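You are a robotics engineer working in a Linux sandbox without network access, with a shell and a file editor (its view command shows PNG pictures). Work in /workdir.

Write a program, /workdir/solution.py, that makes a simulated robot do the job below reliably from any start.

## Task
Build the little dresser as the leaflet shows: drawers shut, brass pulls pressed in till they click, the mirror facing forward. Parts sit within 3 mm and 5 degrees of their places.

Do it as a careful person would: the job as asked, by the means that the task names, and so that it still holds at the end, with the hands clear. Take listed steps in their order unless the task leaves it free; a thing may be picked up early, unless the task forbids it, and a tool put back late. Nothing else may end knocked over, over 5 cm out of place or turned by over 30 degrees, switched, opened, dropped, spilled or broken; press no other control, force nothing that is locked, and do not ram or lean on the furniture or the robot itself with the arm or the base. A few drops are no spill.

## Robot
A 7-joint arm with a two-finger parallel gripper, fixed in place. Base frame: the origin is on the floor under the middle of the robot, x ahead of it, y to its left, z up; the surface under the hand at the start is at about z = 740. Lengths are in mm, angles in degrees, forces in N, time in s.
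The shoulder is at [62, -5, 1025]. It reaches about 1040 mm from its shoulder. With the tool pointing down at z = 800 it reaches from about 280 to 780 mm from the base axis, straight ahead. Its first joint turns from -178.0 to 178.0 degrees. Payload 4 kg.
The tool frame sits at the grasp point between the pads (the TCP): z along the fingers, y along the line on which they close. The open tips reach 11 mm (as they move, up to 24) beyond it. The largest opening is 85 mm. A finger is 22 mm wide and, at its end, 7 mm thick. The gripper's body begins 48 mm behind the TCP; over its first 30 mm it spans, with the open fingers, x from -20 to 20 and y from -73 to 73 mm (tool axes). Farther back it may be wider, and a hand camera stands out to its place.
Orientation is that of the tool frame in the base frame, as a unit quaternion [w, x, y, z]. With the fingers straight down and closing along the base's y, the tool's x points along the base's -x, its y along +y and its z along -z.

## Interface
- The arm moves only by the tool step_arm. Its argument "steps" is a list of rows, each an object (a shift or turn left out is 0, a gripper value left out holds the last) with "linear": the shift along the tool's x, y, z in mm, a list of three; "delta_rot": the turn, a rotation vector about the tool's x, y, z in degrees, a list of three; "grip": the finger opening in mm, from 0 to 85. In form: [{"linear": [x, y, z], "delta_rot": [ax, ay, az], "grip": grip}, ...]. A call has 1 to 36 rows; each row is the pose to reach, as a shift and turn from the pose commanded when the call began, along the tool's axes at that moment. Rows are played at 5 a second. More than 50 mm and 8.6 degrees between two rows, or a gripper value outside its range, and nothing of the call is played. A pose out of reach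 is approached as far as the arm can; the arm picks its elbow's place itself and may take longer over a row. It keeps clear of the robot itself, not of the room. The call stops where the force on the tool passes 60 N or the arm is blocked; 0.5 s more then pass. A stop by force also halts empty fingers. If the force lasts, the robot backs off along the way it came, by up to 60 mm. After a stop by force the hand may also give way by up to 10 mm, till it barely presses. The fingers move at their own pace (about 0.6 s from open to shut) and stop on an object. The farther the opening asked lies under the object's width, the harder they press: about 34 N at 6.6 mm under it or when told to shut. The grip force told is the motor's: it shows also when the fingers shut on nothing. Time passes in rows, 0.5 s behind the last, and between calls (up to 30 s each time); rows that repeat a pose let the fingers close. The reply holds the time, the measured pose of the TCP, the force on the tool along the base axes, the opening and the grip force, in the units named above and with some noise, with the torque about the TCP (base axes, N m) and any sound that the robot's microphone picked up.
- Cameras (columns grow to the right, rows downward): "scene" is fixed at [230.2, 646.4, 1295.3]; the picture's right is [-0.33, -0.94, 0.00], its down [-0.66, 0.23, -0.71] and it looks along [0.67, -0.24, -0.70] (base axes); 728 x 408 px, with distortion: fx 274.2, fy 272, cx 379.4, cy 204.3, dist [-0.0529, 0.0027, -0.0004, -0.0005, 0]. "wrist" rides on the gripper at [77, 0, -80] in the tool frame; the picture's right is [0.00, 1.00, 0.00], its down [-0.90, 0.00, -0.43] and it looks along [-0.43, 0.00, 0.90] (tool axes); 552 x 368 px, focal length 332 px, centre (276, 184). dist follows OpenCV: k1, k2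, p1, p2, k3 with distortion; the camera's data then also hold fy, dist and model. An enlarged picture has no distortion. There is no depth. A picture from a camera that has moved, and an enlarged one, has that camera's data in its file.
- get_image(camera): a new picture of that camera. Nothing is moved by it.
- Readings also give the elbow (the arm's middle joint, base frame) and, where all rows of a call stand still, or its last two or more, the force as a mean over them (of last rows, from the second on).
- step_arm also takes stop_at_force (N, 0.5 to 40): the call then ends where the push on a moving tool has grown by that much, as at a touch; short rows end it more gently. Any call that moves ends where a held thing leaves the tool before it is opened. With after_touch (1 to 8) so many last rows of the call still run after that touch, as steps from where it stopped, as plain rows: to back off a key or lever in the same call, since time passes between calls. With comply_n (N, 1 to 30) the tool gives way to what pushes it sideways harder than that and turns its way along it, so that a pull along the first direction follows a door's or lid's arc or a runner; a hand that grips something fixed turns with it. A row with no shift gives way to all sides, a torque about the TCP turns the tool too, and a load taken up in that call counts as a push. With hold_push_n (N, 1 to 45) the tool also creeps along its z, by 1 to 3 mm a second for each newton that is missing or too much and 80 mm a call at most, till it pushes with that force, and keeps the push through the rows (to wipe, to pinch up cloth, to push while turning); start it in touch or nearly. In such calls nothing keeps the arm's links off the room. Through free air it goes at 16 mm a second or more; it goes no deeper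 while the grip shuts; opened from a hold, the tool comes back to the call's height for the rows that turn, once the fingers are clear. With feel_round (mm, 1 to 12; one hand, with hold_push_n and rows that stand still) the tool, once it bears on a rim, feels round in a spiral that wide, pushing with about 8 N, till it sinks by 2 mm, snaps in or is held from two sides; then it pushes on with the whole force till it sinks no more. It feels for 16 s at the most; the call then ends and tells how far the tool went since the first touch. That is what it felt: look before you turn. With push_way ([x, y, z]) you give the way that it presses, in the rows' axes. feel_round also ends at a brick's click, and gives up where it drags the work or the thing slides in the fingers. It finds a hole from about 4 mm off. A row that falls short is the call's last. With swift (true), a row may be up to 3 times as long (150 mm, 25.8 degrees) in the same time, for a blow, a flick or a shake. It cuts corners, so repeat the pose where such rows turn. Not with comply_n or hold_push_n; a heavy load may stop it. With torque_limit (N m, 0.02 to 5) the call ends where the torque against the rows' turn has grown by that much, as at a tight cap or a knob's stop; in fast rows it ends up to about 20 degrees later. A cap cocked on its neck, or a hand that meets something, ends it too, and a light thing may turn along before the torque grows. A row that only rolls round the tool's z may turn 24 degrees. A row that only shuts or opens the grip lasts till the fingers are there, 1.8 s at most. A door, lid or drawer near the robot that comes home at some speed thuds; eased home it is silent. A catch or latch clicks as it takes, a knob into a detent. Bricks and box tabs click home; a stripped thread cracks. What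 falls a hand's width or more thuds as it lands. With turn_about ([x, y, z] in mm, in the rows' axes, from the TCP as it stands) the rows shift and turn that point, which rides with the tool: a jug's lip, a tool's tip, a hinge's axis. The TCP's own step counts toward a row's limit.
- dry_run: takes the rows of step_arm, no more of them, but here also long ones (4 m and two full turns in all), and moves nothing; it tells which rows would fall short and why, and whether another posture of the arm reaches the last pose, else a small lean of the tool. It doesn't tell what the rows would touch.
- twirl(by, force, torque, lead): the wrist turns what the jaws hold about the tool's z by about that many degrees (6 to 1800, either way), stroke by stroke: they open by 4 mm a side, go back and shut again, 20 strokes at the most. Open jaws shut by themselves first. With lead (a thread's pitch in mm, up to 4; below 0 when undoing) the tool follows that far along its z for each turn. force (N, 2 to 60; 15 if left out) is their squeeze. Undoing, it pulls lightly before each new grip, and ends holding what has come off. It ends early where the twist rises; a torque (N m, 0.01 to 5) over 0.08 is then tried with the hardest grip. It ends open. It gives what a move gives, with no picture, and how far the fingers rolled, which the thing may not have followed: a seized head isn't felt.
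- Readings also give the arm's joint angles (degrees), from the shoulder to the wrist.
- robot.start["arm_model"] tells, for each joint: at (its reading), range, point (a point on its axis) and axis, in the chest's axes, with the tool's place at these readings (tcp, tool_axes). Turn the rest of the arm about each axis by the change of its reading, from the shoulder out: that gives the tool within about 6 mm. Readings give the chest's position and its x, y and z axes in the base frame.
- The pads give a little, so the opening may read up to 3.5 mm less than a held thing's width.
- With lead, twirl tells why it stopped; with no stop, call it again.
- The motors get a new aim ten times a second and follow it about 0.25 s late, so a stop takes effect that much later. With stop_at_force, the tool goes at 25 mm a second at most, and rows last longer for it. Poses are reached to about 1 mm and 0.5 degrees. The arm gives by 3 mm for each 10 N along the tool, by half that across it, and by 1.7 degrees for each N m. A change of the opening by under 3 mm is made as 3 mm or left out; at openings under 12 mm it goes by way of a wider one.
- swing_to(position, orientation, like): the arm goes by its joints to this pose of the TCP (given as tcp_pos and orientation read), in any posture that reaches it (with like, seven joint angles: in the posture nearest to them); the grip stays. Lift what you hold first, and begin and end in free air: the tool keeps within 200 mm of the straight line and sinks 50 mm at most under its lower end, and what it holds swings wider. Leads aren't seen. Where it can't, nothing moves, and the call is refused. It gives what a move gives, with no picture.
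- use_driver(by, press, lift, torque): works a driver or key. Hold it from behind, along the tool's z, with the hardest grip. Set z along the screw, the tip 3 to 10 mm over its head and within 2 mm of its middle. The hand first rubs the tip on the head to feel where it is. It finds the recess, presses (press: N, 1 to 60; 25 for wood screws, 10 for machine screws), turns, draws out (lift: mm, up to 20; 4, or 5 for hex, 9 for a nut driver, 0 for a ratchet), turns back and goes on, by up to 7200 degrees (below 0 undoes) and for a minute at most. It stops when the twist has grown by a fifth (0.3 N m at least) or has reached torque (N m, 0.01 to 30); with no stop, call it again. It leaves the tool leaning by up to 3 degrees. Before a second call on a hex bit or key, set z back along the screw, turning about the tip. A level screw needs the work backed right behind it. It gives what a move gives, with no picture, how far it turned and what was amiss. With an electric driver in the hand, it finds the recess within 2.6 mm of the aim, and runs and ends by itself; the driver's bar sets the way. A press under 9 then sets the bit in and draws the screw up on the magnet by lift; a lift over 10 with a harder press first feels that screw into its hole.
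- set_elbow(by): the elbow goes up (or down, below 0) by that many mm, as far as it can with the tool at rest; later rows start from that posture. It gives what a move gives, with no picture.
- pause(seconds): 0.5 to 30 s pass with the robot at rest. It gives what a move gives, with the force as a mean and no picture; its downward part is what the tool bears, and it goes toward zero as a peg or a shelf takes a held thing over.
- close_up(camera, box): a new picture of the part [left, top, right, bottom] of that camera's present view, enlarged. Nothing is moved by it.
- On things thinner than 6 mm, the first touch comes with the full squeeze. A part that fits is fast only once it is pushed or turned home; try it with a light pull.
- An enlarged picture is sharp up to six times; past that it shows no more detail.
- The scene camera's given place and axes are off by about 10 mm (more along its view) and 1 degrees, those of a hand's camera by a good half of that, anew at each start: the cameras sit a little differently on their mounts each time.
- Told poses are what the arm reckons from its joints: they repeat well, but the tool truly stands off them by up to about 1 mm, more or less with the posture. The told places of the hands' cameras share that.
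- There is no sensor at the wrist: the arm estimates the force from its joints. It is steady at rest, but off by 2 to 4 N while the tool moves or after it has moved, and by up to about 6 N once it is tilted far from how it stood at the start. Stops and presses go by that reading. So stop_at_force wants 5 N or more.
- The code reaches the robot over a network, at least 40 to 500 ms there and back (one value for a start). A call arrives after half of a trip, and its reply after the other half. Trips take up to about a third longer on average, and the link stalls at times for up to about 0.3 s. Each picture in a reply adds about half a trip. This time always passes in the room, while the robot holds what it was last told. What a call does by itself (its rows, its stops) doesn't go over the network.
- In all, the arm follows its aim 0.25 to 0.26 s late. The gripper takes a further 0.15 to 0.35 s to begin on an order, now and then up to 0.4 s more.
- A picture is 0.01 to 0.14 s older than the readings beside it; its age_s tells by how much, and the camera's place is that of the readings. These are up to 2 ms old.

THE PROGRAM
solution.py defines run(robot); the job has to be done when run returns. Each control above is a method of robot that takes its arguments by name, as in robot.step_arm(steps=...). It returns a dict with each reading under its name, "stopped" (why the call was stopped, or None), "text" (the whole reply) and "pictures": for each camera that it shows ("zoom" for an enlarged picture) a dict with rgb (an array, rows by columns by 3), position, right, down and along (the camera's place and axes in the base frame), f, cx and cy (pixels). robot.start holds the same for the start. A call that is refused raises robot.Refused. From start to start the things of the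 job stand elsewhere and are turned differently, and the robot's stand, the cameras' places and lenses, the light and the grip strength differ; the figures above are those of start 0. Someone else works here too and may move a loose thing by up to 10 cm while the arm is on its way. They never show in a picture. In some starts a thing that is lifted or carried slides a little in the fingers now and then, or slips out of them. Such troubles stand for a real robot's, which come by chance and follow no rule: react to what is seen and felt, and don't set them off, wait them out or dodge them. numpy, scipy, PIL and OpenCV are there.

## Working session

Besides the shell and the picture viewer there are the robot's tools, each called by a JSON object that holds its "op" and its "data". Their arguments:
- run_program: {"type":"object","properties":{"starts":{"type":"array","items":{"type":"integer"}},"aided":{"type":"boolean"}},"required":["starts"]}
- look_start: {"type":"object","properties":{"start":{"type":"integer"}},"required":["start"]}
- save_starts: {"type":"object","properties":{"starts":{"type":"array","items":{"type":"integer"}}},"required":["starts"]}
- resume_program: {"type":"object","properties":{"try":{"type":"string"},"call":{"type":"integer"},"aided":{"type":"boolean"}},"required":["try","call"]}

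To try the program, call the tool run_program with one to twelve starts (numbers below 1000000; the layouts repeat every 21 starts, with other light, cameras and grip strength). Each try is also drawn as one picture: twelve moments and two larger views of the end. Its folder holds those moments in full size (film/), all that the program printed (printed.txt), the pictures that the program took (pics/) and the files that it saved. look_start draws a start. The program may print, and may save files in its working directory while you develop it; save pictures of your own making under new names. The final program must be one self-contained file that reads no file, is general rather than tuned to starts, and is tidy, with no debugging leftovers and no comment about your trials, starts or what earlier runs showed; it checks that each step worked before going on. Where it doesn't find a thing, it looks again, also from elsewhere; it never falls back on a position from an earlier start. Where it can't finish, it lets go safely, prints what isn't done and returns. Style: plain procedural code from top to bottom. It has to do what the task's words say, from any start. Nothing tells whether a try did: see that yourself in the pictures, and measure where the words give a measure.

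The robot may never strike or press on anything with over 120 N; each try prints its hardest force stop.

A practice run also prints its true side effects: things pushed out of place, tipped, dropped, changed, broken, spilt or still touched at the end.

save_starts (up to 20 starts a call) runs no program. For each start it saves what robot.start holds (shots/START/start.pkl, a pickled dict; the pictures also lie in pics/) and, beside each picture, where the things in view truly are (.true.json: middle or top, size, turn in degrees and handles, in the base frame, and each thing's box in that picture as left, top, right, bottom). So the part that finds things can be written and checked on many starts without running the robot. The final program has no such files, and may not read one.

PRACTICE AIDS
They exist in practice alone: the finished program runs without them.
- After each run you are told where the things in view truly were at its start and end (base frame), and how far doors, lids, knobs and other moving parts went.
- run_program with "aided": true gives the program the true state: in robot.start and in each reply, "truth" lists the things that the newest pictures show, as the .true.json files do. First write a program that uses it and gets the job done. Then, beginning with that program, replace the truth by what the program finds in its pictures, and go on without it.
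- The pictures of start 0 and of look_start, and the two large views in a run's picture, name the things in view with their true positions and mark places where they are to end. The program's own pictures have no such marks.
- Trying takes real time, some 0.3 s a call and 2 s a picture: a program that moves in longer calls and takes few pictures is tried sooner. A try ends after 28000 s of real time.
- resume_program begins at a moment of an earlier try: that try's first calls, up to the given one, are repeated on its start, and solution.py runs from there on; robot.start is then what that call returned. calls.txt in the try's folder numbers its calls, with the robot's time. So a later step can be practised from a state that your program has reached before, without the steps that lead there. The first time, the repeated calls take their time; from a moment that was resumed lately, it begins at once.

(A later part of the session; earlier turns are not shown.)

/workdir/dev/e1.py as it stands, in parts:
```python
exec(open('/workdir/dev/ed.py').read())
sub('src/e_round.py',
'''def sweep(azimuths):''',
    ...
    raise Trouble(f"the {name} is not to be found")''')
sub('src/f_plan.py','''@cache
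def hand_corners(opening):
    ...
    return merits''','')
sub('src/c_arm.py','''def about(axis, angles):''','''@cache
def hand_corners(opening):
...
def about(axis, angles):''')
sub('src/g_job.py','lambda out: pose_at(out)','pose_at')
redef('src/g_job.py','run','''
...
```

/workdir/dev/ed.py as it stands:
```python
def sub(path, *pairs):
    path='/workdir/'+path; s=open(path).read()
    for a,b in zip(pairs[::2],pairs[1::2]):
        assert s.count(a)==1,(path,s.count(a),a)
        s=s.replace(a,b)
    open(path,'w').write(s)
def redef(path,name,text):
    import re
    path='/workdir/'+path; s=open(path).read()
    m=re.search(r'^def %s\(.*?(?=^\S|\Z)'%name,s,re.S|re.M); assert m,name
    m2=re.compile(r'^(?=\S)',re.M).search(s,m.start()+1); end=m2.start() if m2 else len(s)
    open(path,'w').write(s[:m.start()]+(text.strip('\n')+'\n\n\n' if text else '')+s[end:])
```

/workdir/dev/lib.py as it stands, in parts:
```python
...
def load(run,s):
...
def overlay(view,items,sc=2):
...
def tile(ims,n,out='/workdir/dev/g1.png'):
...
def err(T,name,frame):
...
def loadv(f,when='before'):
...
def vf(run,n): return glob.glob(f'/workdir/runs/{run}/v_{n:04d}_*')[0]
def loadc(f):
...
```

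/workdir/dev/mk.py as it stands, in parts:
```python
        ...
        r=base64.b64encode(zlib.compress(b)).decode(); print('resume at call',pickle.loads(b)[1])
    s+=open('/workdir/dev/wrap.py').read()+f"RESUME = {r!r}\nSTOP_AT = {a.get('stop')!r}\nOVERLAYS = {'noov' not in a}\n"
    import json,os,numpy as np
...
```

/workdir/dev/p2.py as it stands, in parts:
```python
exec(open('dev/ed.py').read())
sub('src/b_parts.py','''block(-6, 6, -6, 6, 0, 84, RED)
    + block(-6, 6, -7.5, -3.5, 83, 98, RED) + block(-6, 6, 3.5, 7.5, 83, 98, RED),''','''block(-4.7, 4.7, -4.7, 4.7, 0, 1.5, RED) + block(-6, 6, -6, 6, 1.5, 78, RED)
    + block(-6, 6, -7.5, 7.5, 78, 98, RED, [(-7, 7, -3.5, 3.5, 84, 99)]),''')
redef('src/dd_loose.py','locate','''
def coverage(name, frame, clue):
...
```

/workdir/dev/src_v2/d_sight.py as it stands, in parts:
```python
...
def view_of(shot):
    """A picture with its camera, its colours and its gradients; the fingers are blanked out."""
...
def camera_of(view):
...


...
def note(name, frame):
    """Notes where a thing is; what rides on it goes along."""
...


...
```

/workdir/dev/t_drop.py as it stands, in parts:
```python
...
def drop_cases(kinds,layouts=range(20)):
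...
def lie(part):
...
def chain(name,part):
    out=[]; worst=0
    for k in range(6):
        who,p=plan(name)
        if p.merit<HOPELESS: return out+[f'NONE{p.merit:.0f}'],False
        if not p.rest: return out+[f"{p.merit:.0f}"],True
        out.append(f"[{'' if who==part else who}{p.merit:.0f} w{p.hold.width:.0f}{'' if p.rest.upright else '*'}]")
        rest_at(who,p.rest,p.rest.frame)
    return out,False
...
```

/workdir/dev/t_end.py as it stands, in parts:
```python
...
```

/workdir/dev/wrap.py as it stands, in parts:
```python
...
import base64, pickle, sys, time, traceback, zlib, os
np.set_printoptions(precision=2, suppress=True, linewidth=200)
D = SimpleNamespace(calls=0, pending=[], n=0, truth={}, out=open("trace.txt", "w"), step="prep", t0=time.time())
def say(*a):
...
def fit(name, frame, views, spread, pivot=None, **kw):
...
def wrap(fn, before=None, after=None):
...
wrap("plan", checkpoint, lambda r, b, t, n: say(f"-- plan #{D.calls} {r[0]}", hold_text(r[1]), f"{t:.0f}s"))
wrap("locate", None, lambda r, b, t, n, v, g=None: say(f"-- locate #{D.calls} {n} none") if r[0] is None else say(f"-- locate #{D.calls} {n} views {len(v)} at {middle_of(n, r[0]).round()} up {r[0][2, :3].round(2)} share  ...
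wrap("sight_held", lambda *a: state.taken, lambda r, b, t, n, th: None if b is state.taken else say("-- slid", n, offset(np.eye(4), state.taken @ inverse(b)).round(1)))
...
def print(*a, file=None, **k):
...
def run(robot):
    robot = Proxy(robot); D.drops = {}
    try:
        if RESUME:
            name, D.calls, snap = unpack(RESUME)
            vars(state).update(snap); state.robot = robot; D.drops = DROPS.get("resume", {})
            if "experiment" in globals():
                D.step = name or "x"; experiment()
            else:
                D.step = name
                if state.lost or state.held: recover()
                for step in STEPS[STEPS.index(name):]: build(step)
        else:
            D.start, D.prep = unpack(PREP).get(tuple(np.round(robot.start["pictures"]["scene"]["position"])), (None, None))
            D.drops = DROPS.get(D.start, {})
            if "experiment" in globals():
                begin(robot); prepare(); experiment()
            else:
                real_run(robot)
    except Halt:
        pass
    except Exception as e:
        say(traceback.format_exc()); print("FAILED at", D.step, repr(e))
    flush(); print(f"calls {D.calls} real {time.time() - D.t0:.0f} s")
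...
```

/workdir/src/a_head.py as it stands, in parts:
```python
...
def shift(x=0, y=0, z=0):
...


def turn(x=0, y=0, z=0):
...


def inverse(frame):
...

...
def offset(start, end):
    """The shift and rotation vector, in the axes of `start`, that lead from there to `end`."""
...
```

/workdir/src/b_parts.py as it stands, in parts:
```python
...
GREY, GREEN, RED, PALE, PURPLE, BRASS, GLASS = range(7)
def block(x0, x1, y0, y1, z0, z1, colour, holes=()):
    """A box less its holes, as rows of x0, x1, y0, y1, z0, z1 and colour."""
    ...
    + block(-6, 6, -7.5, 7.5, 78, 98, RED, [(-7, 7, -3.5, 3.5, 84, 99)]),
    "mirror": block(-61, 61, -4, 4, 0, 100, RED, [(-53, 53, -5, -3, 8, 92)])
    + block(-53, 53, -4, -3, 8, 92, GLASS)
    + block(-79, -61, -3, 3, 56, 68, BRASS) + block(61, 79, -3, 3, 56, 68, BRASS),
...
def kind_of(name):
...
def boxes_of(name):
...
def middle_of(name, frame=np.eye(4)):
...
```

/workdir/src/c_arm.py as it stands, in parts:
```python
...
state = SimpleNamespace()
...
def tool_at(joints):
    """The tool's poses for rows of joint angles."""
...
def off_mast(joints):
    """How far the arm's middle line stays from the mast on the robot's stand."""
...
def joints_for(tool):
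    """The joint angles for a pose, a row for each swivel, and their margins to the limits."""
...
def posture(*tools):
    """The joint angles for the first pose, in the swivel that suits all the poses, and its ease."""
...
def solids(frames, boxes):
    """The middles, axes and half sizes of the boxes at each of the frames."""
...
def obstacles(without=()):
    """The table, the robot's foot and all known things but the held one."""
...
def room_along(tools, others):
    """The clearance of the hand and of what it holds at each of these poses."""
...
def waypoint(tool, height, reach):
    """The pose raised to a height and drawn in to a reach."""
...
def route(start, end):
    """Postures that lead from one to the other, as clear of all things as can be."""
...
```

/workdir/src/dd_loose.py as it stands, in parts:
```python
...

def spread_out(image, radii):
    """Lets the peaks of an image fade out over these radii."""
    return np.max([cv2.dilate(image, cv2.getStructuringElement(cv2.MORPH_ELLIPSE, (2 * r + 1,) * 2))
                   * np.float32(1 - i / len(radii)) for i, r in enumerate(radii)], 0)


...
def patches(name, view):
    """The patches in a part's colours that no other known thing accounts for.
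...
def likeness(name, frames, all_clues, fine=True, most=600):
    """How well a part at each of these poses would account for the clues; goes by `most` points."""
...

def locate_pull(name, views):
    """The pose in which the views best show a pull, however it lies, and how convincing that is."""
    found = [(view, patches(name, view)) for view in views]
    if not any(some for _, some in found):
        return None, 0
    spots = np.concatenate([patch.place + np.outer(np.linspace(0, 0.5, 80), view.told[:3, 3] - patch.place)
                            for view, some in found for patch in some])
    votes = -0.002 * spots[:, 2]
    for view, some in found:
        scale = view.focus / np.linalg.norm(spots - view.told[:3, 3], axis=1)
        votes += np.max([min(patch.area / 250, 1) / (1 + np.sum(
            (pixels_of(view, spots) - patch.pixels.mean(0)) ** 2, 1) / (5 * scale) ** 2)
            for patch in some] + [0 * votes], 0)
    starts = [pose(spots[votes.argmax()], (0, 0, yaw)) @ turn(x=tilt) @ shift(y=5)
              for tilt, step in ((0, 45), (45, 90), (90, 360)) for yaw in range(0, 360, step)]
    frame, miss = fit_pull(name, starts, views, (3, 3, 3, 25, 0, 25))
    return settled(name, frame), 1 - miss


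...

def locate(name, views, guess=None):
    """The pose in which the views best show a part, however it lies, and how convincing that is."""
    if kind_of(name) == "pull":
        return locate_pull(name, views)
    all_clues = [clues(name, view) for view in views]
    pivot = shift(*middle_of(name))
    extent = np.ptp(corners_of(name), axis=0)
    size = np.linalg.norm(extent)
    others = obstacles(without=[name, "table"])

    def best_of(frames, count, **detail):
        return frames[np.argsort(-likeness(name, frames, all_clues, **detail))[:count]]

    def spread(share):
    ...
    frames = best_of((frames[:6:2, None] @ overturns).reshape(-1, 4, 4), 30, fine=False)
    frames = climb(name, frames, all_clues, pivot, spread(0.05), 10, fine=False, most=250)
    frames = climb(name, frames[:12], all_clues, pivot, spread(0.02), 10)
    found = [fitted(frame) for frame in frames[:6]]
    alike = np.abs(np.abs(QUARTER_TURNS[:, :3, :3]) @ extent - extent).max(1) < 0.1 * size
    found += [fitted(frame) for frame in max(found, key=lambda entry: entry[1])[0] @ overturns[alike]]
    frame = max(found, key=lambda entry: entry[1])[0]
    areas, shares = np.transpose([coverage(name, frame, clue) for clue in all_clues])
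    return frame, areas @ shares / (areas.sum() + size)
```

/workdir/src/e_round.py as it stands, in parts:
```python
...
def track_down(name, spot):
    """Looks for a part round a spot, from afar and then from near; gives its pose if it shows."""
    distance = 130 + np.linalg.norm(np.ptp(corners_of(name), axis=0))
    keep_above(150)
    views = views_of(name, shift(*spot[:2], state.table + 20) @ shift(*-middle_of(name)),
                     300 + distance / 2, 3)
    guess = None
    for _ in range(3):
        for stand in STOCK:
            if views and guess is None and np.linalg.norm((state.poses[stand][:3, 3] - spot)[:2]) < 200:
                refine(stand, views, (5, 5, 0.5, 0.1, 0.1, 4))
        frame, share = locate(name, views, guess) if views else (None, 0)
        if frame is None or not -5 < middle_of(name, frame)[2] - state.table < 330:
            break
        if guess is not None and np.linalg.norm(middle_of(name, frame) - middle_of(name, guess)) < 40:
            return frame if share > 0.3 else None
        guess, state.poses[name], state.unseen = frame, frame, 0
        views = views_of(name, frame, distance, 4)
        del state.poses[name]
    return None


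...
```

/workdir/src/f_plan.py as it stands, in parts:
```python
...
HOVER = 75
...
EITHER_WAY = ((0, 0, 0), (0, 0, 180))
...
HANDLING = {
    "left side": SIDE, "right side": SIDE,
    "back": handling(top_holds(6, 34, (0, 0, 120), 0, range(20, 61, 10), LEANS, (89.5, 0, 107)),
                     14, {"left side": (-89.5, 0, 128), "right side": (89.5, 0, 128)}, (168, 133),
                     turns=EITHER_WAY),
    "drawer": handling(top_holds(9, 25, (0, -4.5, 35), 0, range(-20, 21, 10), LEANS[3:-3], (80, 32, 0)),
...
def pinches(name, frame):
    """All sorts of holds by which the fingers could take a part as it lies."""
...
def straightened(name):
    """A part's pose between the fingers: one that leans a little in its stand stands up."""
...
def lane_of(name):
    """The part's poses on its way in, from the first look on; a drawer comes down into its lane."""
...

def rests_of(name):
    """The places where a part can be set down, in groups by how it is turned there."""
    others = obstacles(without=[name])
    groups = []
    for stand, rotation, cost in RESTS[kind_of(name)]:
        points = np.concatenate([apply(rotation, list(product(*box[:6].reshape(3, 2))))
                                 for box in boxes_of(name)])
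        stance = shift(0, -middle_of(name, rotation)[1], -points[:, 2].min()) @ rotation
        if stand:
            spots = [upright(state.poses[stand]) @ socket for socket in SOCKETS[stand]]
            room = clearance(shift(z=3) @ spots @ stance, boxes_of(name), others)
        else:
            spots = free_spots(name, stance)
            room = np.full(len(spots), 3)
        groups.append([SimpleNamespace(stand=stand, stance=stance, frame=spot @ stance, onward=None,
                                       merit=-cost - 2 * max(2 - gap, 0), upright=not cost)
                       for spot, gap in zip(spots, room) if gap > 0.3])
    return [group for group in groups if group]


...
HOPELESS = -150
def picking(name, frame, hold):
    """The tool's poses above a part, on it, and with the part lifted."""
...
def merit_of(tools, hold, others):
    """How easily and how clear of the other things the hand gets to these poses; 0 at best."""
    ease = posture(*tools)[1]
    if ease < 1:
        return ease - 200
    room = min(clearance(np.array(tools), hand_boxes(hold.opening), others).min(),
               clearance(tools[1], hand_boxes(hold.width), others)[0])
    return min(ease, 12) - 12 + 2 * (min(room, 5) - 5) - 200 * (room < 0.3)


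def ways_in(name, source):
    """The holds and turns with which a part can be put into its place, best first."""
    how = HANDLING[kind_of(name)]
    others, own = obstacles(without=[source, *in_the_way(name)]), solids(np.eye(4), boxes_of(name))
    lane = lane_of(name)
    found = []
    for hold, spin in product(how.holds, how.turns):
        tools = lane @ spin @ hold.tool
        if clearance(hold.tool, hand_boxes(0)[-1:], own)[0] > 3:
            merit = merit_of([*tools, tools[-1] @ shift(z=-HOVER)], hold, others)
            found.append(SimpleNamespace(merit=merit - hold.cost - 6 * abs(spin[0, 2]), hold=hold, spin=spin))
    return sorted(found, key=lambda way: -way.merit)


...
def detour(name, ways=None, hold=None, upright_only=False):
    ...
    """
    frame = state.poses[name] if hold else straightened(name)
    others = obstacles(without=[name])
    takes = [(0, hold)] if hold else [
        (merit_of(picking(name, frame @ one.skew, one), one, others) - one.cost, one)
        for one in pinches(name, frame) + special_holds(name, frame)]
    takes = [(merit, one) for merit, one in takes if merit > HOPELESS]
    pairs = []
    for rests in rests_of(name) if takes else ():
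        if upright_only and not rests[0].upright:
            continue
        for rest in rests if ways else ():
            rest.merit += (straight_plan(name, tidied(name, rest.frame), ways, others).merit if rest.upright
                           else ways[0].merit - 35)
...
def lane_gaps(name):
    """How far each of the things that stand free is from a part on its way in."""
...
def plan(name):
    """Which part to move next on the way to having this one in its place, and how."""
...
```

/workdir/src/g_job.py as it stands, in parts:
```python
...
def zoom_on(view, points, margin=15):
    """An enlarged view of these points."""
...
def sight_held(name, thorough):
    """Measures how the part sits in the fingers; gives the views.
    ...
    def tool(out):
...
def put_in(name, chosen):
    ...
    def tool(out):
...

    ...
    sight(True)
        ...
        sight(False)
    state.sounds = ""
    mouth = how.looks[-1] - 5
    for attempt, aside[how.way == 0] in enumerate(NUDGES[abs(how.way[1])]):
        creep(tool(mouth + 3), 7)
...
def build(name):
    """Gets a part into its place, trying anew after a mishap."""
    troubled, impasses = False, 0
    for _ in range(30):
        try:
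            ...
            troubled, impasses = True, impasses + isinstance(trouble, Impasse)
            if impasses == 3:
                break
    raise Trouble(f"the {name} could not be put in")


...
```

View /workdir/dev/g1.png

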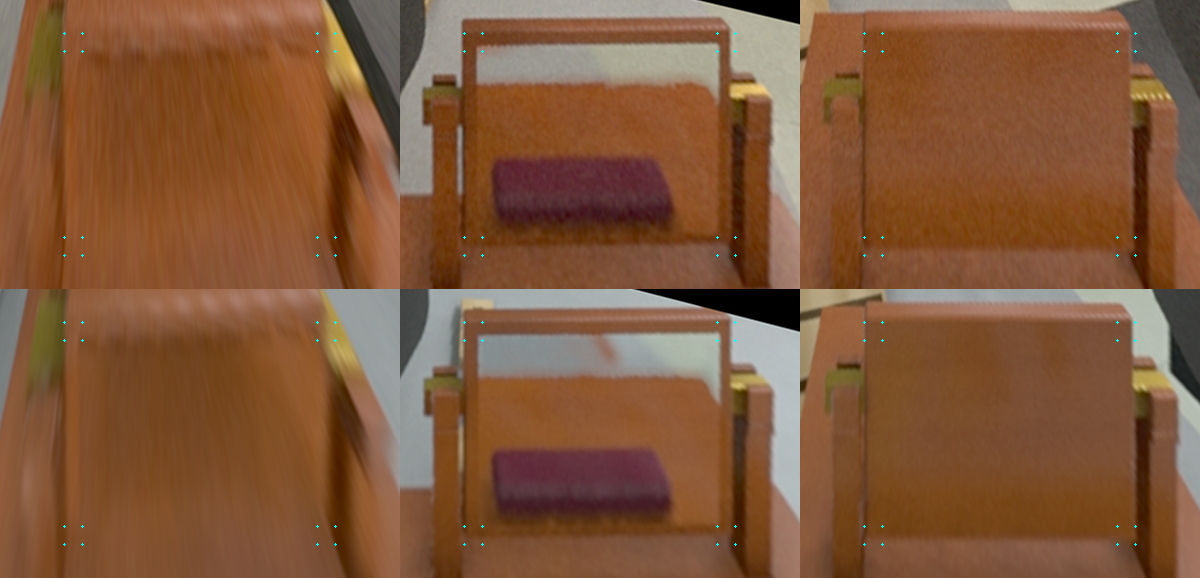

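```bash
cd /workdir; cat > dev/t2.py <<'E'
exec(open('/workdir/dev/lib.py').read())
loadc(glob.glob('runs/026_start119/c_0276_*')[0]); name='drawer 1'
print(lane_gaps(name))
part,ch=plan(name); print(ch.merit)
state.held=name; state.grasp=inverse(ch.hold.tool); state.opening=9
tools=lane_of(name)@ch.spin@inverse(state.grasp)
end,ease=posture(*tools); print(end,ease)
print(room_along(tools,obstacles()))
for n,f in state.poses.items():
    if n!=name:
        r=room_along(tools[:2],solids(f,boxes_of(n)))
        if r.min()<40: print(n,r)
start,e=posture(picking(name,state.poses[name],ch.hold)[2]); print(start,e, route(start,end))
print(tool_at(end)[0]-tools[0])
loadc(glob.glob('runs/026_start118/c_0647_*')[0]); print('leaflet' in state.poses, state.lost)
v,T=loadv(vf('026_start118',738)); print([t for t in T if 'mirror' in t['name']][-1])
E
export OMP_NUM_THREADS=1; python3 dev/t2.py; grep -E "^(-- plan|==|##|-- loc)" runs/026_start119/trace.txt | tail -42 | cut -c1-150
```

```text
{'drawer 2': np.float64(40.0), 'drawer 3': np.float64(40.0), 'rack': np.float64(3.1599449948509744), 'mirror': np.float64(40.0), 'post holder': np.float64(40.0), 'post 1': np.float64(40.0), 'post 2': np.float64(40.0), 'pull holder': np.float64(40.0), 'pull 1': np.float64(40.0), 'pull 2': np.float64(40.0), 'pull 3': np.float64(40.0), 'leaflet': np.float64(40.0), 'top': np.float64(40.0), 'drawer 1': np.float64(40.0)}
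-7.17549387934418
[  9.95  33.61 -40.   111.05  48.29  37.4  -62.57] 21.8
[ 6.01  1.96  0.79  0.66  0.54 -0.09]
plinth [40.    1.96]
rack [40.    3.16]
right side [6.01 6.  ]
left side [6.08 6.08]
[ -42.66   48.33    0.     74.51   10.85   68.66 -142.32] 25.0 None
[[-0.  0.  0.  0.]
 [ 0.  0. -0. -0.]
 [-0.  0.  0.  0.]
 [ 0.  0.  0.  0.]]
True {'mirror': array([311.47, 598.12, 990.96])}
{'name': 'framed mirror', 'centre': [241.0, 558.0, 823.0], 'size': [158.0, 8.0, 100.0], 'yaw': 46.0, 'tilt': 44, 'foot_top_z': [735.0, 910.0]}
-- plan #679 drawer 1 -7 w9 tool [   0.   -4.   35.   -0. -165.   -0.]  0s
## At the drawer 1: no clear way for the arm.
-- plan #710 drawer 1 -7 w9 tool [   0.   -4.   35.   -0. -165.   -0.]  0s
## At the drawer 1: no clear way for the arm.
-- plan #740 drawer 1 -7 w9 tool [   0.   -4.   35.   -0. -165.   -0.]  0s
## At the drawer 1: no clear way for the arm.
-- plan #771 drawer 1 -7 w9 tool [   0.   -4.   35.   -0. -165.   -0.]  0s
## At the drawer 1: no clear way for the arm.
-- plan #802 drawer 1 -7 w9 tool [   0.   -4.   35.   -0. -165.   -0.]  0s
## At the drawer 1: no clear way for the arm.
-- plan #833 drawer 1 -7 w9 tool [ 20.  -4.  35. 176.   0.  39.]  0s
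== drawer 2 from call 865, real 2686 s
-- plan #865 drawer 2 -1 w9 tool [ 10.  -4.  35. 180.   0.   0.]  0s
== drawer 3 from call 895, real 2815 s
-- plan #895 drawer 3 -3 w9 tool [  0.  -4.  35. 176.  -0. -39.]  0s
== top from call 925, real 2942 s
-- plan #925 top 0 w22 tool [  0.   0.  46. 180.   0.   0.]  0s
== pull 1 from call 957, real 3035 s
-- plan #957 pull 1 -45 w22.0 tool [  7.  -3.  23.   0. 176.   0.] rest None [475. -92. 748.] tilt 0 6s
-- plan #978 pull 1 -18 w16 tool [   0.  -22.   20. -112.  112.   28.]  0s
== pull 2 from call 1003, real 3150 s
-- plan #1003 pull 2 -42 w22.0 tool [  -7.   -3.   23. -180.    0.    6.] rest None [475. -92. 748.] tilt 0 7s
-- plan #1023 pull 2 -15 w16 tool [   0.  -20.   20. -116.  116.   21.]  0s
== pull 3 from call 1047, real 3274 s
-- plan #1047 pull 3 -42 w22.0 tool [  -7.   -3.   23. -180.    0.    6.] rest None [ 475. -127.  748.] tilt 0 6s
## At the pull 3: the pull 3 slipped out of the fingers.
-- locate #1076 pull 3 views 3 at [ 475. -130.  748.] up [0. 0. 1.] share 0.57 e -0.2 0.0 0.0 -0.9 1s
-- locate #1094 pull 3 views 4 at [ 475. -130.  748.] up [0. 0. 1.] share 0.85 e -0.1 0.0 0.0 -0.0 1s
-- plan #1101 pull 3 -15 w16 tool [   0.  -20.   20. -116.  116.   21.]  0s
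== post 1 from call 1126, real 3480 s
-- plan #1126 post 1 0 w12 tool [  0.   0.  92. 127. 127.   0.]  0s
-- plan #1136 post 1 0 w12 tool [  0.   0.  92. 127. 127.   0.]  0s
== post 2 from call 1161, real 3591 s
-- plan #1161 post 2 0 w12 tool [  0.   0.  92. 127. 127.   0.]  0s
## At the post 2: the post 2 slipped out of the fingers.
-- locate #1189 post 2 views 3 at [ 630. -204.  803.] up [-0.   -0.01  1.  ] share 0.21 e 0.8 0.3 -2.1 -8.3 4s
-- locate #1203 post 2 views 4 at [ 630. -203.  805.] up [-0. -0.  1.] share 0.47 e 0.4 0.0 -0.4 0.6 6s
-- plan #1210 post 2 0 w12 tool [  0.   0.  92. 127. 127.   0.]  0s
== mirror from call 1235, real 3823 s
-- plan #1235 mirror -1 w8 tool [  0.   0. 100.   0. 175.   0.]  0s
## The dresser is built.
## calls 1281 real 3997 s
```

```bash
cd /workdir; cat > dev/e_.py <<'E'
exec(open('/workdir/dev/ed.py').read())
redef('src/c_arm.py','route','''
def routes(start, end):
    """Lists of postures that lead from one posture to another, the plainest first."""
    def raised(joints, height, reach):
        options, margins = joints_for(waypoint(tool_at(joints)[0], height, reach))
        cost = np.abs(options - joints).max(1) - 3 * np.minimum(margins, 10)
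        return [options[cost.argmin()]] if margins[cost.argmin()] > 3 else []

    def ladder(joints, height):
        rungs = np.arange(tool_at(joints)[0, 2, 3] + 50, height - 20, 50)
        return [above for rung in rungs for above in raised(joints, rung, 1000)]

    levels = list(product((820, 870, 930, 1000, 1070, 1140, 1210), (800, 600, 500, 420)))
    found = [[start, end], [start, np.r_[(start[0] + end[0]) / 2, 20, 0, 80, 0, 70, (start[6] + end[6]) / 2], end]]
    for level in levels:
        first, last = raised(start, *level), raised(end, *level)
        found += [[start, *first, *last, end]] if first and last else []
        found += [[start, *one, end] for one in (first, last) if one]
    yield from sorted(found, key=lambda way: np.linalg.norm(np.diff(way, axis=0), axis=1).sum())
    for level in levels:
        yield [start, *ladder(start, level[0]), *raised(start, *level),
               *raised(end, *level), *ladder(end, level[0])[::-1], end]


def route(start, end):
    """Postures that lead from one to the other, as clear of all things as can be."""
    others = obstacles()
    ends = tool_at([start, end])
    gaps = room_along(ends, others)
    best, best_share = None, 0.1
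    for way in routes(start, end):
        path = np.concatenate([np.linspace(a, b, int(np.abs(b - a).max() / 2.5) + 3)
                               for a, b in zip(way, way[1:])])
        if off_mast(path).min() < min(88, off_mast(start)[0] - 5):
            continue
        tools = tool_at(path)
        gone = np.linalg.norm(tools[:, None, :3, 3] - ends[:, :3, 3], axis=2)
        need = np.clip((0.7 * gaps + 0.15 * gone).min(1), 3, 35)
        share = (room_along(tools, others) / need).min()
        if share > best_share + 0.05 * (best is not None and len(way) > len(best)):
            best, best_share = way, share
        if share >= 1:
            break
    return best
''')
sub('src/c_arm.py','''    state.sounds = ""
''','''    state.sounds = ""
    state.doubt = 0
''')
sub('src/f_plan.py','''    """How easily and how clear of the other things the hand gets to these poses; 0 at best."""
''','''    """How easily and how clear of the other things the hand gets to these poses; 0 at best.

    After setbacks some chance is mixed in, so that other ways get their turn.
    """
''','''- 200 * (room < 0.3)
''','''- 200 * (room < 0.3) - state.doubt * state.random.random()
''')
sub('src/g_job.py','''    troubled, impasses = False, 0
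''','''    troubled, impasses, state.doubt = False, 0, 0
''','''            if impasses == 3:
''','''            state.doubt = min(state.doubt + 5 * (not state.lost), 25)
            if impasses == 3:
''')
sub('src/b_parts.py','[(-53, 53, -5, -3, 8, 92)]','[(-55, 55, -5, -3, 6, 94)]','block(-53, 53, -4, -3, 8, 92, GLASS)','block(-55, 55, -4, -3, 6, 94, GLASS)')
sub('dev/lib.py',"np.set_printoptions","state.doubt=0\nnp.set_printoptions")
sub('dev/wrap.py',"        vars(state).update(snap);","        state.doubt = 0; vars(state).update(snap);")
E
python3 dev/e_.py; cat > dev/t2.py <<'E'
exec(open('/workdir/dev/t_drop.py').read().split("if __name__")[0])
loadc(glob.glob('runs/026_start119/c_0276_*')[0]); name='drawer 1'
part,ch=plan(name); state.held=name; state.grasp=inverse(ch.hold.tool); state.opening=9
tools=lane_of(name)@ch.spin@inverse(state.grasp)
end,ease=posture(*tools); start,e=posture(picking(name,state.poses[name],ch.hold)[2]); t=time.time(); print(tool_at(route(start,end))[:,:3,3], time.time()-t)
for s,i,name,part in drop_cases(['post 2'],[3,6,8,13,15,19]):
    frame=straightened(part); others=obstacles(without=[part])
    T=[(merit_of(picking(part,frame,o),o,others)-o.cost,o) for o in pinches(part,frame)]
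    T=[(m,o) for m,o in T if m>HOPELESS]
    H=state.poses['post holder']; lane=lane_of(name)
    best=max([(m+merit_of([*(lane@sp@o.tool),(lane@sp@o.tool)[-1]@shift(z=-HOVER)],o,others),np.degrees(np.arccos(-o.tool[2,2]))) for m,o in T for sp in HANDLING['post'].turns if o.tool[2,2]<0.1],default=None)
    print(s,i,lie(part),len(T),'holder r',np.linalg.norm((H[:3,3]-state.shoulder)[:2]).round(),'leans',np.percentile([np.degrees(np.arccos(-o.tool[2,2])) for m,o in T],[0,50,100]) if T else None,'direct',best)
E
export OMP_NUM_THREADS=1; python3 dev/t2.py
```

```text
[[ 405.39 -391.93  835.  ]
 [ 405.39 -391.93  885.  ]
 [ 405.39 -391.93  935.  ]
 [ 405.39 -391.93 1000.  ]
 [ 455.96  272.33 1000.  ]
 [ 455.96  272.33  957.72]
 [ 455.96  272.33  907.72]
 [ 455.96  272.33  857.72]] 1.0936038494110107
3 17 +x0 h6 r574  76 holder r 760.0 leans [ 68. 104. 156.] direct (np.float64(-232.32287466336024), np.float64(68.0))
6 16 +x1 h7 r473  72 holder r 760.0 leans [ 60. 100. 132.] direct (np.float64(-224.50819819350153), np.float64(60.00000000000001))
8 16 -y1 h8 r745  0 holder r 705.0 leans None direct None
13 16 -x1 h7 r658  84 holder r 760.0 leans [ 68. 108. 156.] direct (np.float64(-208.91393248286553), np.float64(92.00000000000001))
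15 16 -x1 h7 r656  96 holder r 760.0 leans [ 52.  96. 148.] direct (np.float64(-14.754910636347589), np.float64(52.0))
19 16 +x1 h7 r689  68 holder r 760.0 leans [20. 60. 92.] direct (np.float64(-9.608997337047512), np.float64(44.00000000000001))
```

```bash
cd /workdir; cat > dev/e_.py <<'E'
exec(open('/workdir/dev/ed.py').read())
L='src/dd_loose.py'
sub(L,'''def locate_pull(name, views):
    """The pose in which the views best show a pull, however it lies, and how convincing that is."""
    found = [(view, patches(name, view)) for view in views]
''','''def locate_pull(name, views, spot):
    """The pose near a spot in which the views best show a pull, and how convincing that is."""
    found = [(view, [patch for patch in patches(name, view) if near(patch.place, spot)]) for view in views]
''','''def locate(name, views, guess=None):
    """The pose in which the views best show a part, however it lies, and how convincing that is."""
    if kind_of(name) == "pull":
        return locate_pull(name, views)
''','''def locate(name, views, spot, guess=None):
    """The pose near a spot in which the views best show a part, and how convincing that is."""
    if kind_of(name) == "pull":
        return locate_pull(name, views, spot)
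''','''        return frames[np.argsort(-likeness(name, frames, all_clues, **detail))[:count]]
''','''        scores = likeness(name, frames, all_clues, **detail)
        return frames[np.lexsort((-scores, ~near((frames @ pivot)[:, :3, 3], spot)))[:count]]
''','''    return frame, areas @ shares / (areas.sum() + size)
''','''    edges = fit(name, frame, views, np.full(6, 0.3))[1]
    return frame, max(areas @ shares / (areas.sum() + size), edges - 0.25)
''','''def spread_out(''','''def near(points, spot):
    """Whether these points lie within the ground that is searched round a spot."""
    return np.linalg.norm((points - spot)[..., :2], axis=-1) < 200


def spread_out(''')
sub('src/e_round.py','''np.linalg.norm((state.poses[stand][:3, 3] - spot)[:2]) < 200:''','''near(state.poses[stand][:3, 3], spot):''',
'''locate(name, views, guess) if views else (None, 0)
        if frame is None or not -5 < middle_of(name, frame)[2] - state.table < 330:
            break
        if guess is not None and np.linalg.norm(middle_of(name, frame) - middle_of(name, guess)) < 40:
            return frame if share > 0.3 else None
        guess, state.poses[name], state.unseen = frame, frame, 0
''','''locate(name, views, spot, guess) if views else (None, 0)
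        if frame is None or not -5 < middle_of(name, frame)[2] - state.table < 330:
            break
        if guess is not None and np.linalg.norm(middle_of(name, frame) - spot) < 40:
            return frame if share > 0.3 else None
        spot, guess, state.poses[name], state.unseen = middle_of(name, frame), frame, frame, 0
''')
sub('dev/wrap.py','n, v, g=None: say(f"-- locate #{D.calls} {n} none")','n, v, s, g=None: say(f"-- locate #{D.calls} {n} none")')
P='src/f_plan.py'
sub(P,'''hold=hold, spin=spin))''','''hold=hold, spin=spin,
                                         place=lane[-1] @ spin))''',
'''    for rests in rests_of(name) if takes else ():
''','''    for rests in rests_of(name, ways) if takes else ():
''','''def rests_of(name):
    """The places where a part can be set down, in groups by how it is turned there."""
    others = obstacles(without=[name])
    groups = []
''','''def rest_of(stand, stance, spot, cost, risk):
    return SimpleNamespace(stand=stand, stance=stance, frame=spot @ stance, merit=-cost - risk,
                           upright=not cost, onward=None)


def rests_of(name, ways):
    """The places where a part can be set down, in groups by how it is turned there.

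    A post whose turn it is can also be stood straight into its place.
    """
    others = obstacles(without=[name])
    groups = []
    if ways and kind_of(name) == "post":
        groups.append([rest_of("plinth", np.eye(4), ways[0].place @ turn(*by), 0, 15) for by in EITHER_WAY])
''','''        groups.append([SimpleNamespace(stand=stand, stance=stance, frame=spot @ stance, onward=None,
                                       merit=-cost - 2 * max(2 - gap, 0), upright=not cost)
                       for spot, gap in zip(spots, room) if gap > 0.3])
''','''        groups.append([rest_of(stand, stance, spot, cost, 2 * max(2 - gap, 0))
                       for spot, gap in zip(spots, room) if gap > 0.3])
''')
sub('dev/t_drop.py','''        if not p.rest: return out+[f"{p.merit:.0f}"],True''','''        if not p.rest or p.rest.stand=='plinth': return out+[f"{p.merit:.0f}{'D'*bool(p.rest)}"],True''')
E
python3 dev/e_.py; cat > dev/t2.py <<'E'
exec(open('/workdir/dev/lib.py').read())
import re
run='026_start118'
marks=[int(m) for m in re.findall(r'-- locate #(\d+) mirror',open(f'runs/{run}/trace.txt').read())]
cnt=[int(m) for m in re.findall(r'-- locate #\d+ mirror views (\d)',open(f'runs/{run}/trace.txt').read())]
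allf=sorted(glob.glob(f'runs/{run}/v_*'),key=lambda f:int(f.split('/v_')[1][:4]))
for m,n in list(zip(marks,cnt))[:22]:
    fs=[f for f in allf if int(f.split('/v_')[1][:4])<=m][-n:]
    vs=[]
    for f in fs: v,T=loadv(f); vs.append(v)
    guess=state.poses.pop('mirror',None)
    c=camera_of(vs[0]); d=c[:3,2]; spot=middle_of('mirror',guess) if guess is not None else c[:3,3]+d*(760-c[2,3])/d[2]
    F,sh=locate('mirror',vs,spot,guess)
    print(m,n,spot.round(),middle_of('mirror',F).round(),round(sh,2),'edges',round(fit('mirror',F,vs,(.3,)*6)[1],2),flush=True)
E
export OMP_NUM_THREADS=1; (python3 dev/t_drop.py "post 2" "range(20)" v > dev/o2.txt &); python3 dev/t2.py; sleep 100; cat dev/o2.txt
```

```text
661 3 [310. 601. 760.] [241. 558. 822.] 0.52 edges 0.77
666 1 [577. 532. 980.] [ 720.  446. 1012.] -0.16 edges 0.09
669 1 [720. 452. 947.] [723. 440. 958.] -0.11 edges 0.14
721 3 [211. 606. 760.] [242. 558. 822.] 0.56 edges 0.8
738 4 [242. 558. 822.] [242. 558. 822.] 0.49 edges 0.74
744 1 [-257.  628.  760.] [-200.  788.  843.] 0.4 edges 0.65
748 1 [-162.  814.  852.] [-48. 925. 863.] 0.36 edges 0.47
751 1 [-56. 941. 821.] [   7. 1061.  839.] 0.26 edges 0.51
754 1 [-287.  793.  760.] [-112.  878.  859.] 0.42 edges 0.58
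757 1 [-94. 926. 807.] [ -19. 1041.  835.] 0.29 edges 0.54
760 1 [-27. 991. 811.] [   9. 1081.  824.] 0.28 edges 0.53
818 3 [211. 620. 760.] [241. 558. 822.] 0.59 edges 0.83
836 4 [397. 452. 958.] [563. 543. 887.] -0.05 edges 0.2
853 4 [242. 558. 822.] [242. 558. 822.] 0.48 edges 0.72
868 3 [ 628. -268.  760.] [ 805. -340.  806.] -0.12 edges 0.13
873 1 [ 890. -201.  789.] [1011.  -98.  815.] 0.15 edges 0.4
876 1 [ 918. -197.  820.] [986. -79. 836.] 0.32 edges 0.57
886 1 [ 786. -307.  760.] [ 827. -265.  840.] 0.21 edges 0.46
890 1 [1012.  -90.  819.] [1125.   -9.  814.] -0.05 edges 0.0
905 3 [310. 599. 760.] [239. 561. 841.] 0.37 edges 0.62
954 3 [213. 616. 760.] [241. 558. 821.] 0.49 edges 0.75
971 4 [241. 558. 821.] [242. 558. 822.] 0.49 edges 0.75
0 16 post 2 -x1 h7 r505  | [-20 w12] 0 2s
1 16 post 2 +y1 h8 r497  | [-20 w12] -2 2s
2 17 post 2 -y1 h8 r752  | [-20 w12] -2 2s
3 17 post 2 +x0 h6 r574  | [-69 w12*] -41D 30s
4 16 post 2 -y1 h8 r438  | [-59 w12] -2 3s
5 16 post 2 -y28 h19 r714 por | [-21 w12] -2 2s
6 16 post 2 +x1 h7 r473  | [-64 w12*] -36D 28s
7 16 post 2 -y1 h8 r499  | [-23 w12] -2 2s
8 16 post 2 -y1 h8 r745  | NONE-226 1s
9 16 post 2 +y1 h8 r300  | NONE-236 2s
10 16 post 2 -x14 h18 r799 por | -26D 2s
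11 17 post 2 +x0 h6 r482  | [-21 w12] 0 2s
12 16 post 2 +y1 h8 r637  | [-23 w12] 0 2s
13 16 post 2 -x1 h7 r658  | [-80 w12*] -49D 32s
14 18 post 2 -y13 h17 r720 por | -35D 2s
15 16 post 2 -x1 h7 r656  | -41D 2s
16 16 post 2 -y1 h8 r559  | [-18 w12] 0 2s
17 16 post 2 -x23 h177 r636 top | [-73 w12*] -37D 30s
18 16 post 2 +y10 h176 r471 top | [-23 w12] -2 3s
19 16 post 2 +x1 h7 r689  | -35D 2s
good 18 of 20
```

```bash
cd /workdir; cat > dev/e_.py <<'E'
exec(open('/workdir/dev/ed.py').read())
sub('src/e_round.py','return frame if share > 0.3 else None','return frame if share > 0.3 and len(views) > 1 else None')
E
python3 dev/e_.py; cat > dev/t2.py <<'E'
exec(open('/workdir/dev/t_drop.py').read().split("if __name__")[0])
fs=[f for f in sorted(glob.glob('runs/026_start118/v_*')) if 721<int(f.split('/v_')[1][:4])<=738]
vs=[loadv(f)[0] for f in fs]; guess=state.poses.pop('mirror')
F,sh=locate('mirror',vs,middle_of('mirror',guess),guess); note('mirror',F); state.lost.clear()
print(lie('mirror'),chain('mirror','mirror'))
E
export OMP_NUM_THREADS=1; python3 dev/t2.py; python3 dev/t_end.py runs/026_start117 runs/026_start119 | grep -E "runs|top_|post2|mirror|pull3"; sed -n '/== mirror/,$p' runs/026_start117/trace.txt | grep -v swing_to| cut -c1-150
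```

```text
+z44 h82 r587 rak (['-2'], True)
runs/026_start117
   top_ch rie[0.5 0.5] lee[ 0.3 -0.4] top[0.2 1. ]
   pull3_ rie[0.5 0.5] lee[0.6 0.5] top[0.2 1. ]
   post2_ rie[0.5 0.3] lee[0.6 0.7] top[0.5 1.9] po1[1.  1.7] po2[-0.3  2.2]
   mirror rie[0.5 0.4] lee[0.6 0.6] top[0.5 1.9] po1[-0.   1.8] po2[-0.3  2.3] mir[-1.4  1.3]
runs/026_start119
   top_ch rie[-0.1  0.6] lee[0.1 0.9] top[0.3 1. ]
   pull3_ rie[-0.1  0.7] lee[0.1 0.8] top[0.3 1. ]
   post2_ rie[-0.1  0.3] lee[0.1 1.2] top[0.3 1. ] po1[0.5 1.5] po2[0.3 1. ]
   mirror rie[-0.1  0.4] lee[0.1 1. ] top[0.3 1. ] po1[0.5 1.4] po2[0.2 1.2] mir[-1.2  1.3]
== mirror from call 629, real 1875 s
-- plan #629 mirror -1 w8 tool [ -9.   0. 100.   0. 180.   0.]  0s
 #630 take g60 at [299.1, 4.2, 1062.8] F [3 0 0] w 60.1  
 v635 rack refine 0.96/626 -0.3 -0.2 -0.2 0.1 -0.1 -0.0 e 0.1 0.0 -0.2 -0.6
 v636 mirror _stock 0.92/392 0.9 -0.3 -0.0 -0.3 0.0 -0.1 e 0.9 -0.7 -0.5 -0.7
 #637 take g30 at [530.3, 426.7, 921.0] F [2 1 1] w 30.1  
 #638 take [-0.2  0.4 55.1] at [530.1, 427.2, 865.4] F [2 1 2] w 30.1  
 #639 take [ 0. -0. 20.] at [530.5, 427.9, 845.5] F [4 0 2] w 30.1  
!#640 take g0 at [530.5, 427.9, 845.5] F [4 0 2] w 8.1  
 #641 take [  0.  -0. -34.] at [530.5, 427.2, 879.7] F [ 1  1 -2] w 8.1  
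 v647 mirror t_held 0.94/192 -0.5 -0.0 -0.1 0.2 1.0 0.1 e -0.4 0.2 -5.1 0.0
-- slid mirror [ 1.3  0.   4.   0.   0.1 -0. ]
 v647 plinth resser 0.81/361 0.8 -0.2 -0.2 -0.1 -0.1 -0.0 e 1.1 1.1 -0.3 0.1
 v647 post 1 resser 0.83/39 0.0 -0.1 -0.0 -0.1 -0.1 0.1 e -0.6 0.9 -2.0 0.2
 v647 post 2 resser 0.00/0 0.0 -0.0 0.0 -0.0 -0.0 0.0 e 0.7 0.4 -0.9 0.0
 #648 put_in [-0.8  0.1 25.6] at [376.9, 19.8, 1103.2] F [ 3 -1  1] w 8.1  
 v650 mirror t_held 0.94/191 -0.5 -0.0 -0.0 0.1 1.3 0.1 e -1.0 0.5 -5.1 0.0 tilt 1
 v650 plinth resser 0.78/343 -0.1 -0.1 -0.3 0.0 -0.0 -0.0 e 1.0 1.0 -0.6 0.1
 v650 post 1 resser 0.88/50 -0.0 0.0 -0.0 0.2 0.0 0.3 e -0.8 0.6 -2.3 0.5
 v650 post 2 resser 0.00/0 0.0 0.0 -0.0 -0.0 0.0 -0.0 e 0.5 0.1 -1.2 0.0
 #651 put_in [ 0.1 -0.5 55.7] at [376.1, 19.7, 1047.7] F [2 0 0] w 8.1  
 v653 mirror t_held 0.93/184 -0.5 0.1 0.1 0.3 1.0 0.0 e -0.9 0.8 -5.1 0.1 tilt 2
 v653 plinth resser 0.79/330 0.1 -0.2 0.1 -0.1 0.0 -0.0 e 1.0 0.7 -0.5 0.1
 v653 post 1 resser 0.87/58 -0.1 0.0 -0.0 0.0 0.0 -0.1 e -0.6 0.7 -2.2 0.4
 v653 post 2 resser 0.00/0 0.0 0.0 0.0 -0.0 -0.0 -0.0 e 0.6 0.1 -1.2 0.0
 #654 put_in [ 0.4 -0.3  2.6] at [376.4, 20.8, 1044.7] F [1 0 0] w 8.1  
 #655 wriggle [ 0.2 -0.1  5. ] at [375.9, 20.6, 1039.6] F [1 0 0] w 8.1  
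 #656 wriggle [0.  0.3 1.4] at [376.2, 20.7, 1038.4] F [2 0 0] w 8.1  
 #657 push_home [ 0.  -0.3 12.1] at [375.9, 20.5, 1026.3] F [3 1 1] w 8.1  
 v659 mirror t_held 0.84/152 0.3 0.0 0.4 0.5 -0.5 0.2 e -0.5 0.9 -4.8 -0.2 tilt 1
-- slid mirror [-2.   0.  -0.7 -0.   2.6  0. ]
!#660 push_home [1.2 0.4 4.6] at [378.1, 20.6, 1025.6] F [1 1 0] w 8.1 stopped in row 5: touch 
 #661 take_up_play [-0.  -1.2 -0.7] at [377.5, 21.8, 1026.2] F [ 2  1 -2] w 8.1  
 #662 let_go g30 at [377.5, 21.8, 1026.2] F [ 2  1 -1] w 30.1  
 #663 let_go [  0.   0. -75.] at [379.5, 22.1, 1100.9] F [ 1  0 -1] w 30.1  
 v664 plinth resser 0.81/357 -0.0 -0.0 -0.1 -0.0 -0.1 -0.0 e 1.0 0.7 -0.6 0.0
 v664 post 1 resser 0.84/21 0.0 0.1 0.0 0.1 -0.0 -0.3 e 0.1 0.5 -2.4 0.0
 v664 post 2 resser 0.76/34 0.0 -0.1 0.0 -0.1 0.2 -0.2 e 0.6 0.0 -1.2 -0.2
 v664 mirror _place 0.83/182 -0.1 -0.9 -0.5 -0.5 0.1 -0.1 e 1.2 0.6 -2.3 -0.0
   placed mirror [-0.41  1.45 -0.88 -0.72  0.35 -0.07]
 #665 inspect g85 at [379.5, 22.2, 1100.8] F [ 1  0 -1] w 85.2  
 v675 plinth refine 0.79/1534 -0.5 0.2 -0.5 0.3 -0.3 0.1 e 0.5 0.9 0.5 0.1
 v675 right side nspect 0.86/25 -0.2 -0.4 0.0 0.1 -0.0 0.2 e -0.6 0.9 0.5 0.1
 v675 left side nspect 0.81/14 -0.2 -0.2 0.1 0.3 0.6 0.2 e 0.1 0.9 -0.3 0.4
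 v675 back nspect 0.82/15 -0.0 -0.3 0.1 0.0 -0.1 -0.4 e -1.8 0.0 0.3 -0.2
 v675 drawer 1 nspect 0.93/54 -0.4 0.5 0.1 0.4 -0.0 -0.2 e -0.6 1.1 -0.0 -0.0
 v675 drawer 2 nspect 0.83/56 -0.3 -0.4 -0.3 0.1 0.1 0.1 e -0.6 -0.3 -0.9 0.1
 v675 drawer 3 nspect 0.78/34 0.1 -0.4 -0.3 -0.1 0.1 0.4 e -0.9 -0.1 -0.8 0.2
 v675 top nspect 0.91/500 0.6 -0.1 -0.4 0.3 0.4 -0.0 e -0.0 0.2 -0.7 0.0
 v675 post 1 nspect 0.74/107 0.4 0.1 0.3 -0.0 0.5 0.3 e 0.3 0.4 -0.9 0.4
 v675 post 2 nspect 0.86/81 -0.2 0.1 -0.5 -0.1 0.2 -0.3 e -0.0 0.2 -0.5 -0.5
 v675 mirror nspect 0.60/520 -0.2 -0.3 0.1 -0.4 -0.2 0.2 e 0.2 0.4 -1.1 0.3
## The dresser is built.
## calls 675 real 2003 s
```

```bash
cd /workdir; cat > dev/t_held.py <<'E'
exec(open('/workdir/dev/lib.py').read())
if len(sys.argv)>2: exec(sys.argv[2])
for run in sorted(glob.glob('runs/02[346]_start*')):
    fs=sorted(glob.glob(f'{run}/v_*_{sys.argv[1]}_sight_held.pkl'))
    if not fs: continue
    out=[]
    for k,f in enumerate(fs[:4]):
        n=int(f.split('/v_')[1][:4]); z=glob.glob(f'{run}/v_{n+1:04d}_*zoom_on.pkl')
        keep=None if k==0 else (state.taken,state.grasp,state.share)
        v,T=loadv(f); name=state.held
        if not name: break
        if keep: state.taken,state.grasp,state.share=keep
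        zv=view_of(pickle.load(open(z[0],'rb'))['shot']) if z else None
        look=lambda box=None: v if box is None else (zv or v)
        state.poses[name]=v.tool@state.grasp; b=state.taken; e0=err(T,name,v.tool@b)
        sight_held(name,k in (0,3))
        out.append(f"{'' if k else e0}{err(T,name,state.poses[name])}{'S' if b is not state.taken else ''} {state.share:.2f}")
    print(run[5:],*out)
E
export OMP_NUM_THREADS=1; python3 dev/t_held.py mirror
```

```text
023_start3 [-0.2  1.4 -1.2][-0.5  1.7 -1.1] 0.93
024_start106 [-0.1  1.3 -1.3][ -0.2   1.3 -15.5]S 0.89 [ -0.2   1.5 -14.6] 0.91 [ -0.7   1.9 -15.3] 0.89 [ -1.1   0.8 -14.6] 0.82
024_start107 [ 1.3  0.1 -0.6][ 1.1  0.2 -0.9] 0.90 [ 1.5  1.  -1.1] 0.91 [ 1.1  0.1 -2.2] 0.83 [ 1.3  0.1 -1.9] 0.68
024_start109 [ 1.  -0.3 -1.2][ 1.2 -0.8 -1.1] 0.91 [ 1.3 -0.9 -0.9] 0.91 [ 1.  -0.5 -1.2] 0.81 [ 1.2 -0.5 -1. ] 0.96
024_start110 [ 0.9 -0.1 -1.4][-0.8 -0.5 -9.4]S 0.94 [-0.5 -0.2 -9.3] 0.97 [-0.4 -0.2 -9.7] 0.97 [-1.  -0.2 -8.9] 0.97
024_start111 [0.4 0.8 4.3][ 0.3  0.6 -5.5]S 0.98 [-0.1  1.5 -6.1] 0.96 [-0.3  1.2 -5.2] 0.98 [ 0.2  0.4 -5.4] 0.94
024_start112 [ 1.1  0.6 -1. ][ 2.1  0.4 -0.8] 0.91 [ 1.3  0.1 -1. ] 0.87 [ 2.1  0.2 -0.6] 0.90 [ 1.   0.4 -1.3] 0.85
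024_start113 [-0.1  0.3 -0.9][ 0.6  0.7 -1.4] 0.96 [ 0.2  0.  -0.8] 0.94 [-0.1 -0.6 -0.5] 0.96 [-0.9 -0.7 -0.7] 0.87
026_start117 [ 1.2  0.4 -1. ][ 1.1  0.4 -0.8] 0.96 [ 0.4  0.8 -1.1] 0.94 [ 0.3  1.2 -1.2] 0.96 [ 0.6  1.4 -0.7] 0.90
026_start119 [ 0.6  0.2 -1.5][ 0.7  0.6 -1.5] 0.93 [ 1.4  0.7 -1.5] 0.90 [ 0.4 -0.1 -1.2] 0.91 [ 0.7  0.6 -1.5] 0.84
```

```bash
cd /workdir; export OMP_NUM_THREADS=1; (python3 dev/t_held.py mirror "BOXES['mirror']=np.array(block(-61, 61, -4, 4, 0, 100, RED, [(-53, 53, -5, -3, 8, 92)])+block(-53, 53, -4, -3, 8, 92, GLASS)+block(-79, -61, -3, 3, 56, 68, BRASS) + block(61, 79, -3, 3, 56, 68, BRASS),float); EDGES['mirror']=box_edges(BOXES['mirror'])" &) ; cat > dev/t2.py <<'E'
exec(open('/workdir/dev/lib.py').read())
ims=[]
for run in ('024_start106','024_start110','024_start111','026_start117'):
    f=sorted(glob.glob(f'runs/{run}/v_*_mirror_sight_held.pkl'))[0]
    v,T=loadv(f); F=v.tool@state.grasp; state.poses['mirror']=F; print(offset(np.eye(4),state.hold.tool))
    ims.append(overlay(v,[('mirror',F)]+[(n,state.poses[n]) for n in ('post 1','post 2')])[100:600,330:790])
tile(ims,4)
E
python3 dev/t2.py; sleep 60
```

```text
[  9.   0. 100. 180.   0.   0.]
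[  9.   0. 100. 180.   0.   0.]
[  0.   0. 100.   0. 175.   0.]
[ -9.   0. 100.   0. 180.   0.]
023_start3 [-0.2  1.4 -1.2][-0.5  1.7 -1.1] 0.93
024_start106 [-0.1  1.3 -1.3][-0.4  0.5 -1.3] 0.93 [-0.   0.9 -0.5] 0.93 [ 0.1  1.  -1.3] 0.95 [-0.4  0.6 -0.7] 0.92
024_start107 [ 1.3  0.1 -0.6][ 1.2 -0.  -1.2] 0.90 [ 1.5  1.2 -1.2] 0.89 [ 1.1  0.1 -2.2] 0.80 [ 1.3  0.2 -1.8] 0.68
024_start109 [ 1.  -0.3 -1.2][ 1.2 -0.8 -1. ] 0.92 [ 1.3 -0.7 -0.9] 0.91 [ 1.   0.8 -1.2] 0.90 [ 1.1 -0.6 -1. ] 0.95
024_start110 [ 0.9 -0.1 -1.4][ -0.9  -0.4 -10.7]S 0.98 [ -0.7  -0.2 -10.5] 0.97 [ -0.5  -0.3 -10.9] 0.98 [ -1.   -0.3 -10.2] 0.98
024_start111 [0.4 0.8 4.3][ 0.4  0.6 -5.4]S 0.94 [-0.3  1.5 -5.9] 0.95 [-0.3  1.2 -5.1] 0.97 [ 0.1  0.5 -5.3] 0.97
024_start112 [ 1.1  0.6 -1. ][ 2.1  0.5 -0.5] 0.91 [ 1.4 -0.2 -0.9] 0.87 [ 1.7  0.3 -0.8] 0.87 [ 0.9  0.5 -1.3] 0.81
024_start113 [-0.1  0.3 -0.9][ 0.6  0.7 -1.5] 0.96 [-0.  -0.1 -0.6] 0.95 [ 0.  -0.6 -0.4] 0.95 [-0.8 -0.6 -0.7] 0.87
026_start117 [ 1.2  0.4 -1. ][-0.4  0.2 -5.1]S 0.94 [-1.   0.5 -5.1] 0.94 [-0.9  0.8 -5.1] 0.93 [-0.5  0.9 -4.8]S 0.84
026_start119 [ 0.6  0.2 -1.5][ 0.7  0.6 -1.4] 0.92 [ 1.4  0.7 -1.3] 0.89 [ 0.4 -0.  -1.3] 0.90 [ 0.7  0.4 -1.6] 0.81
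```

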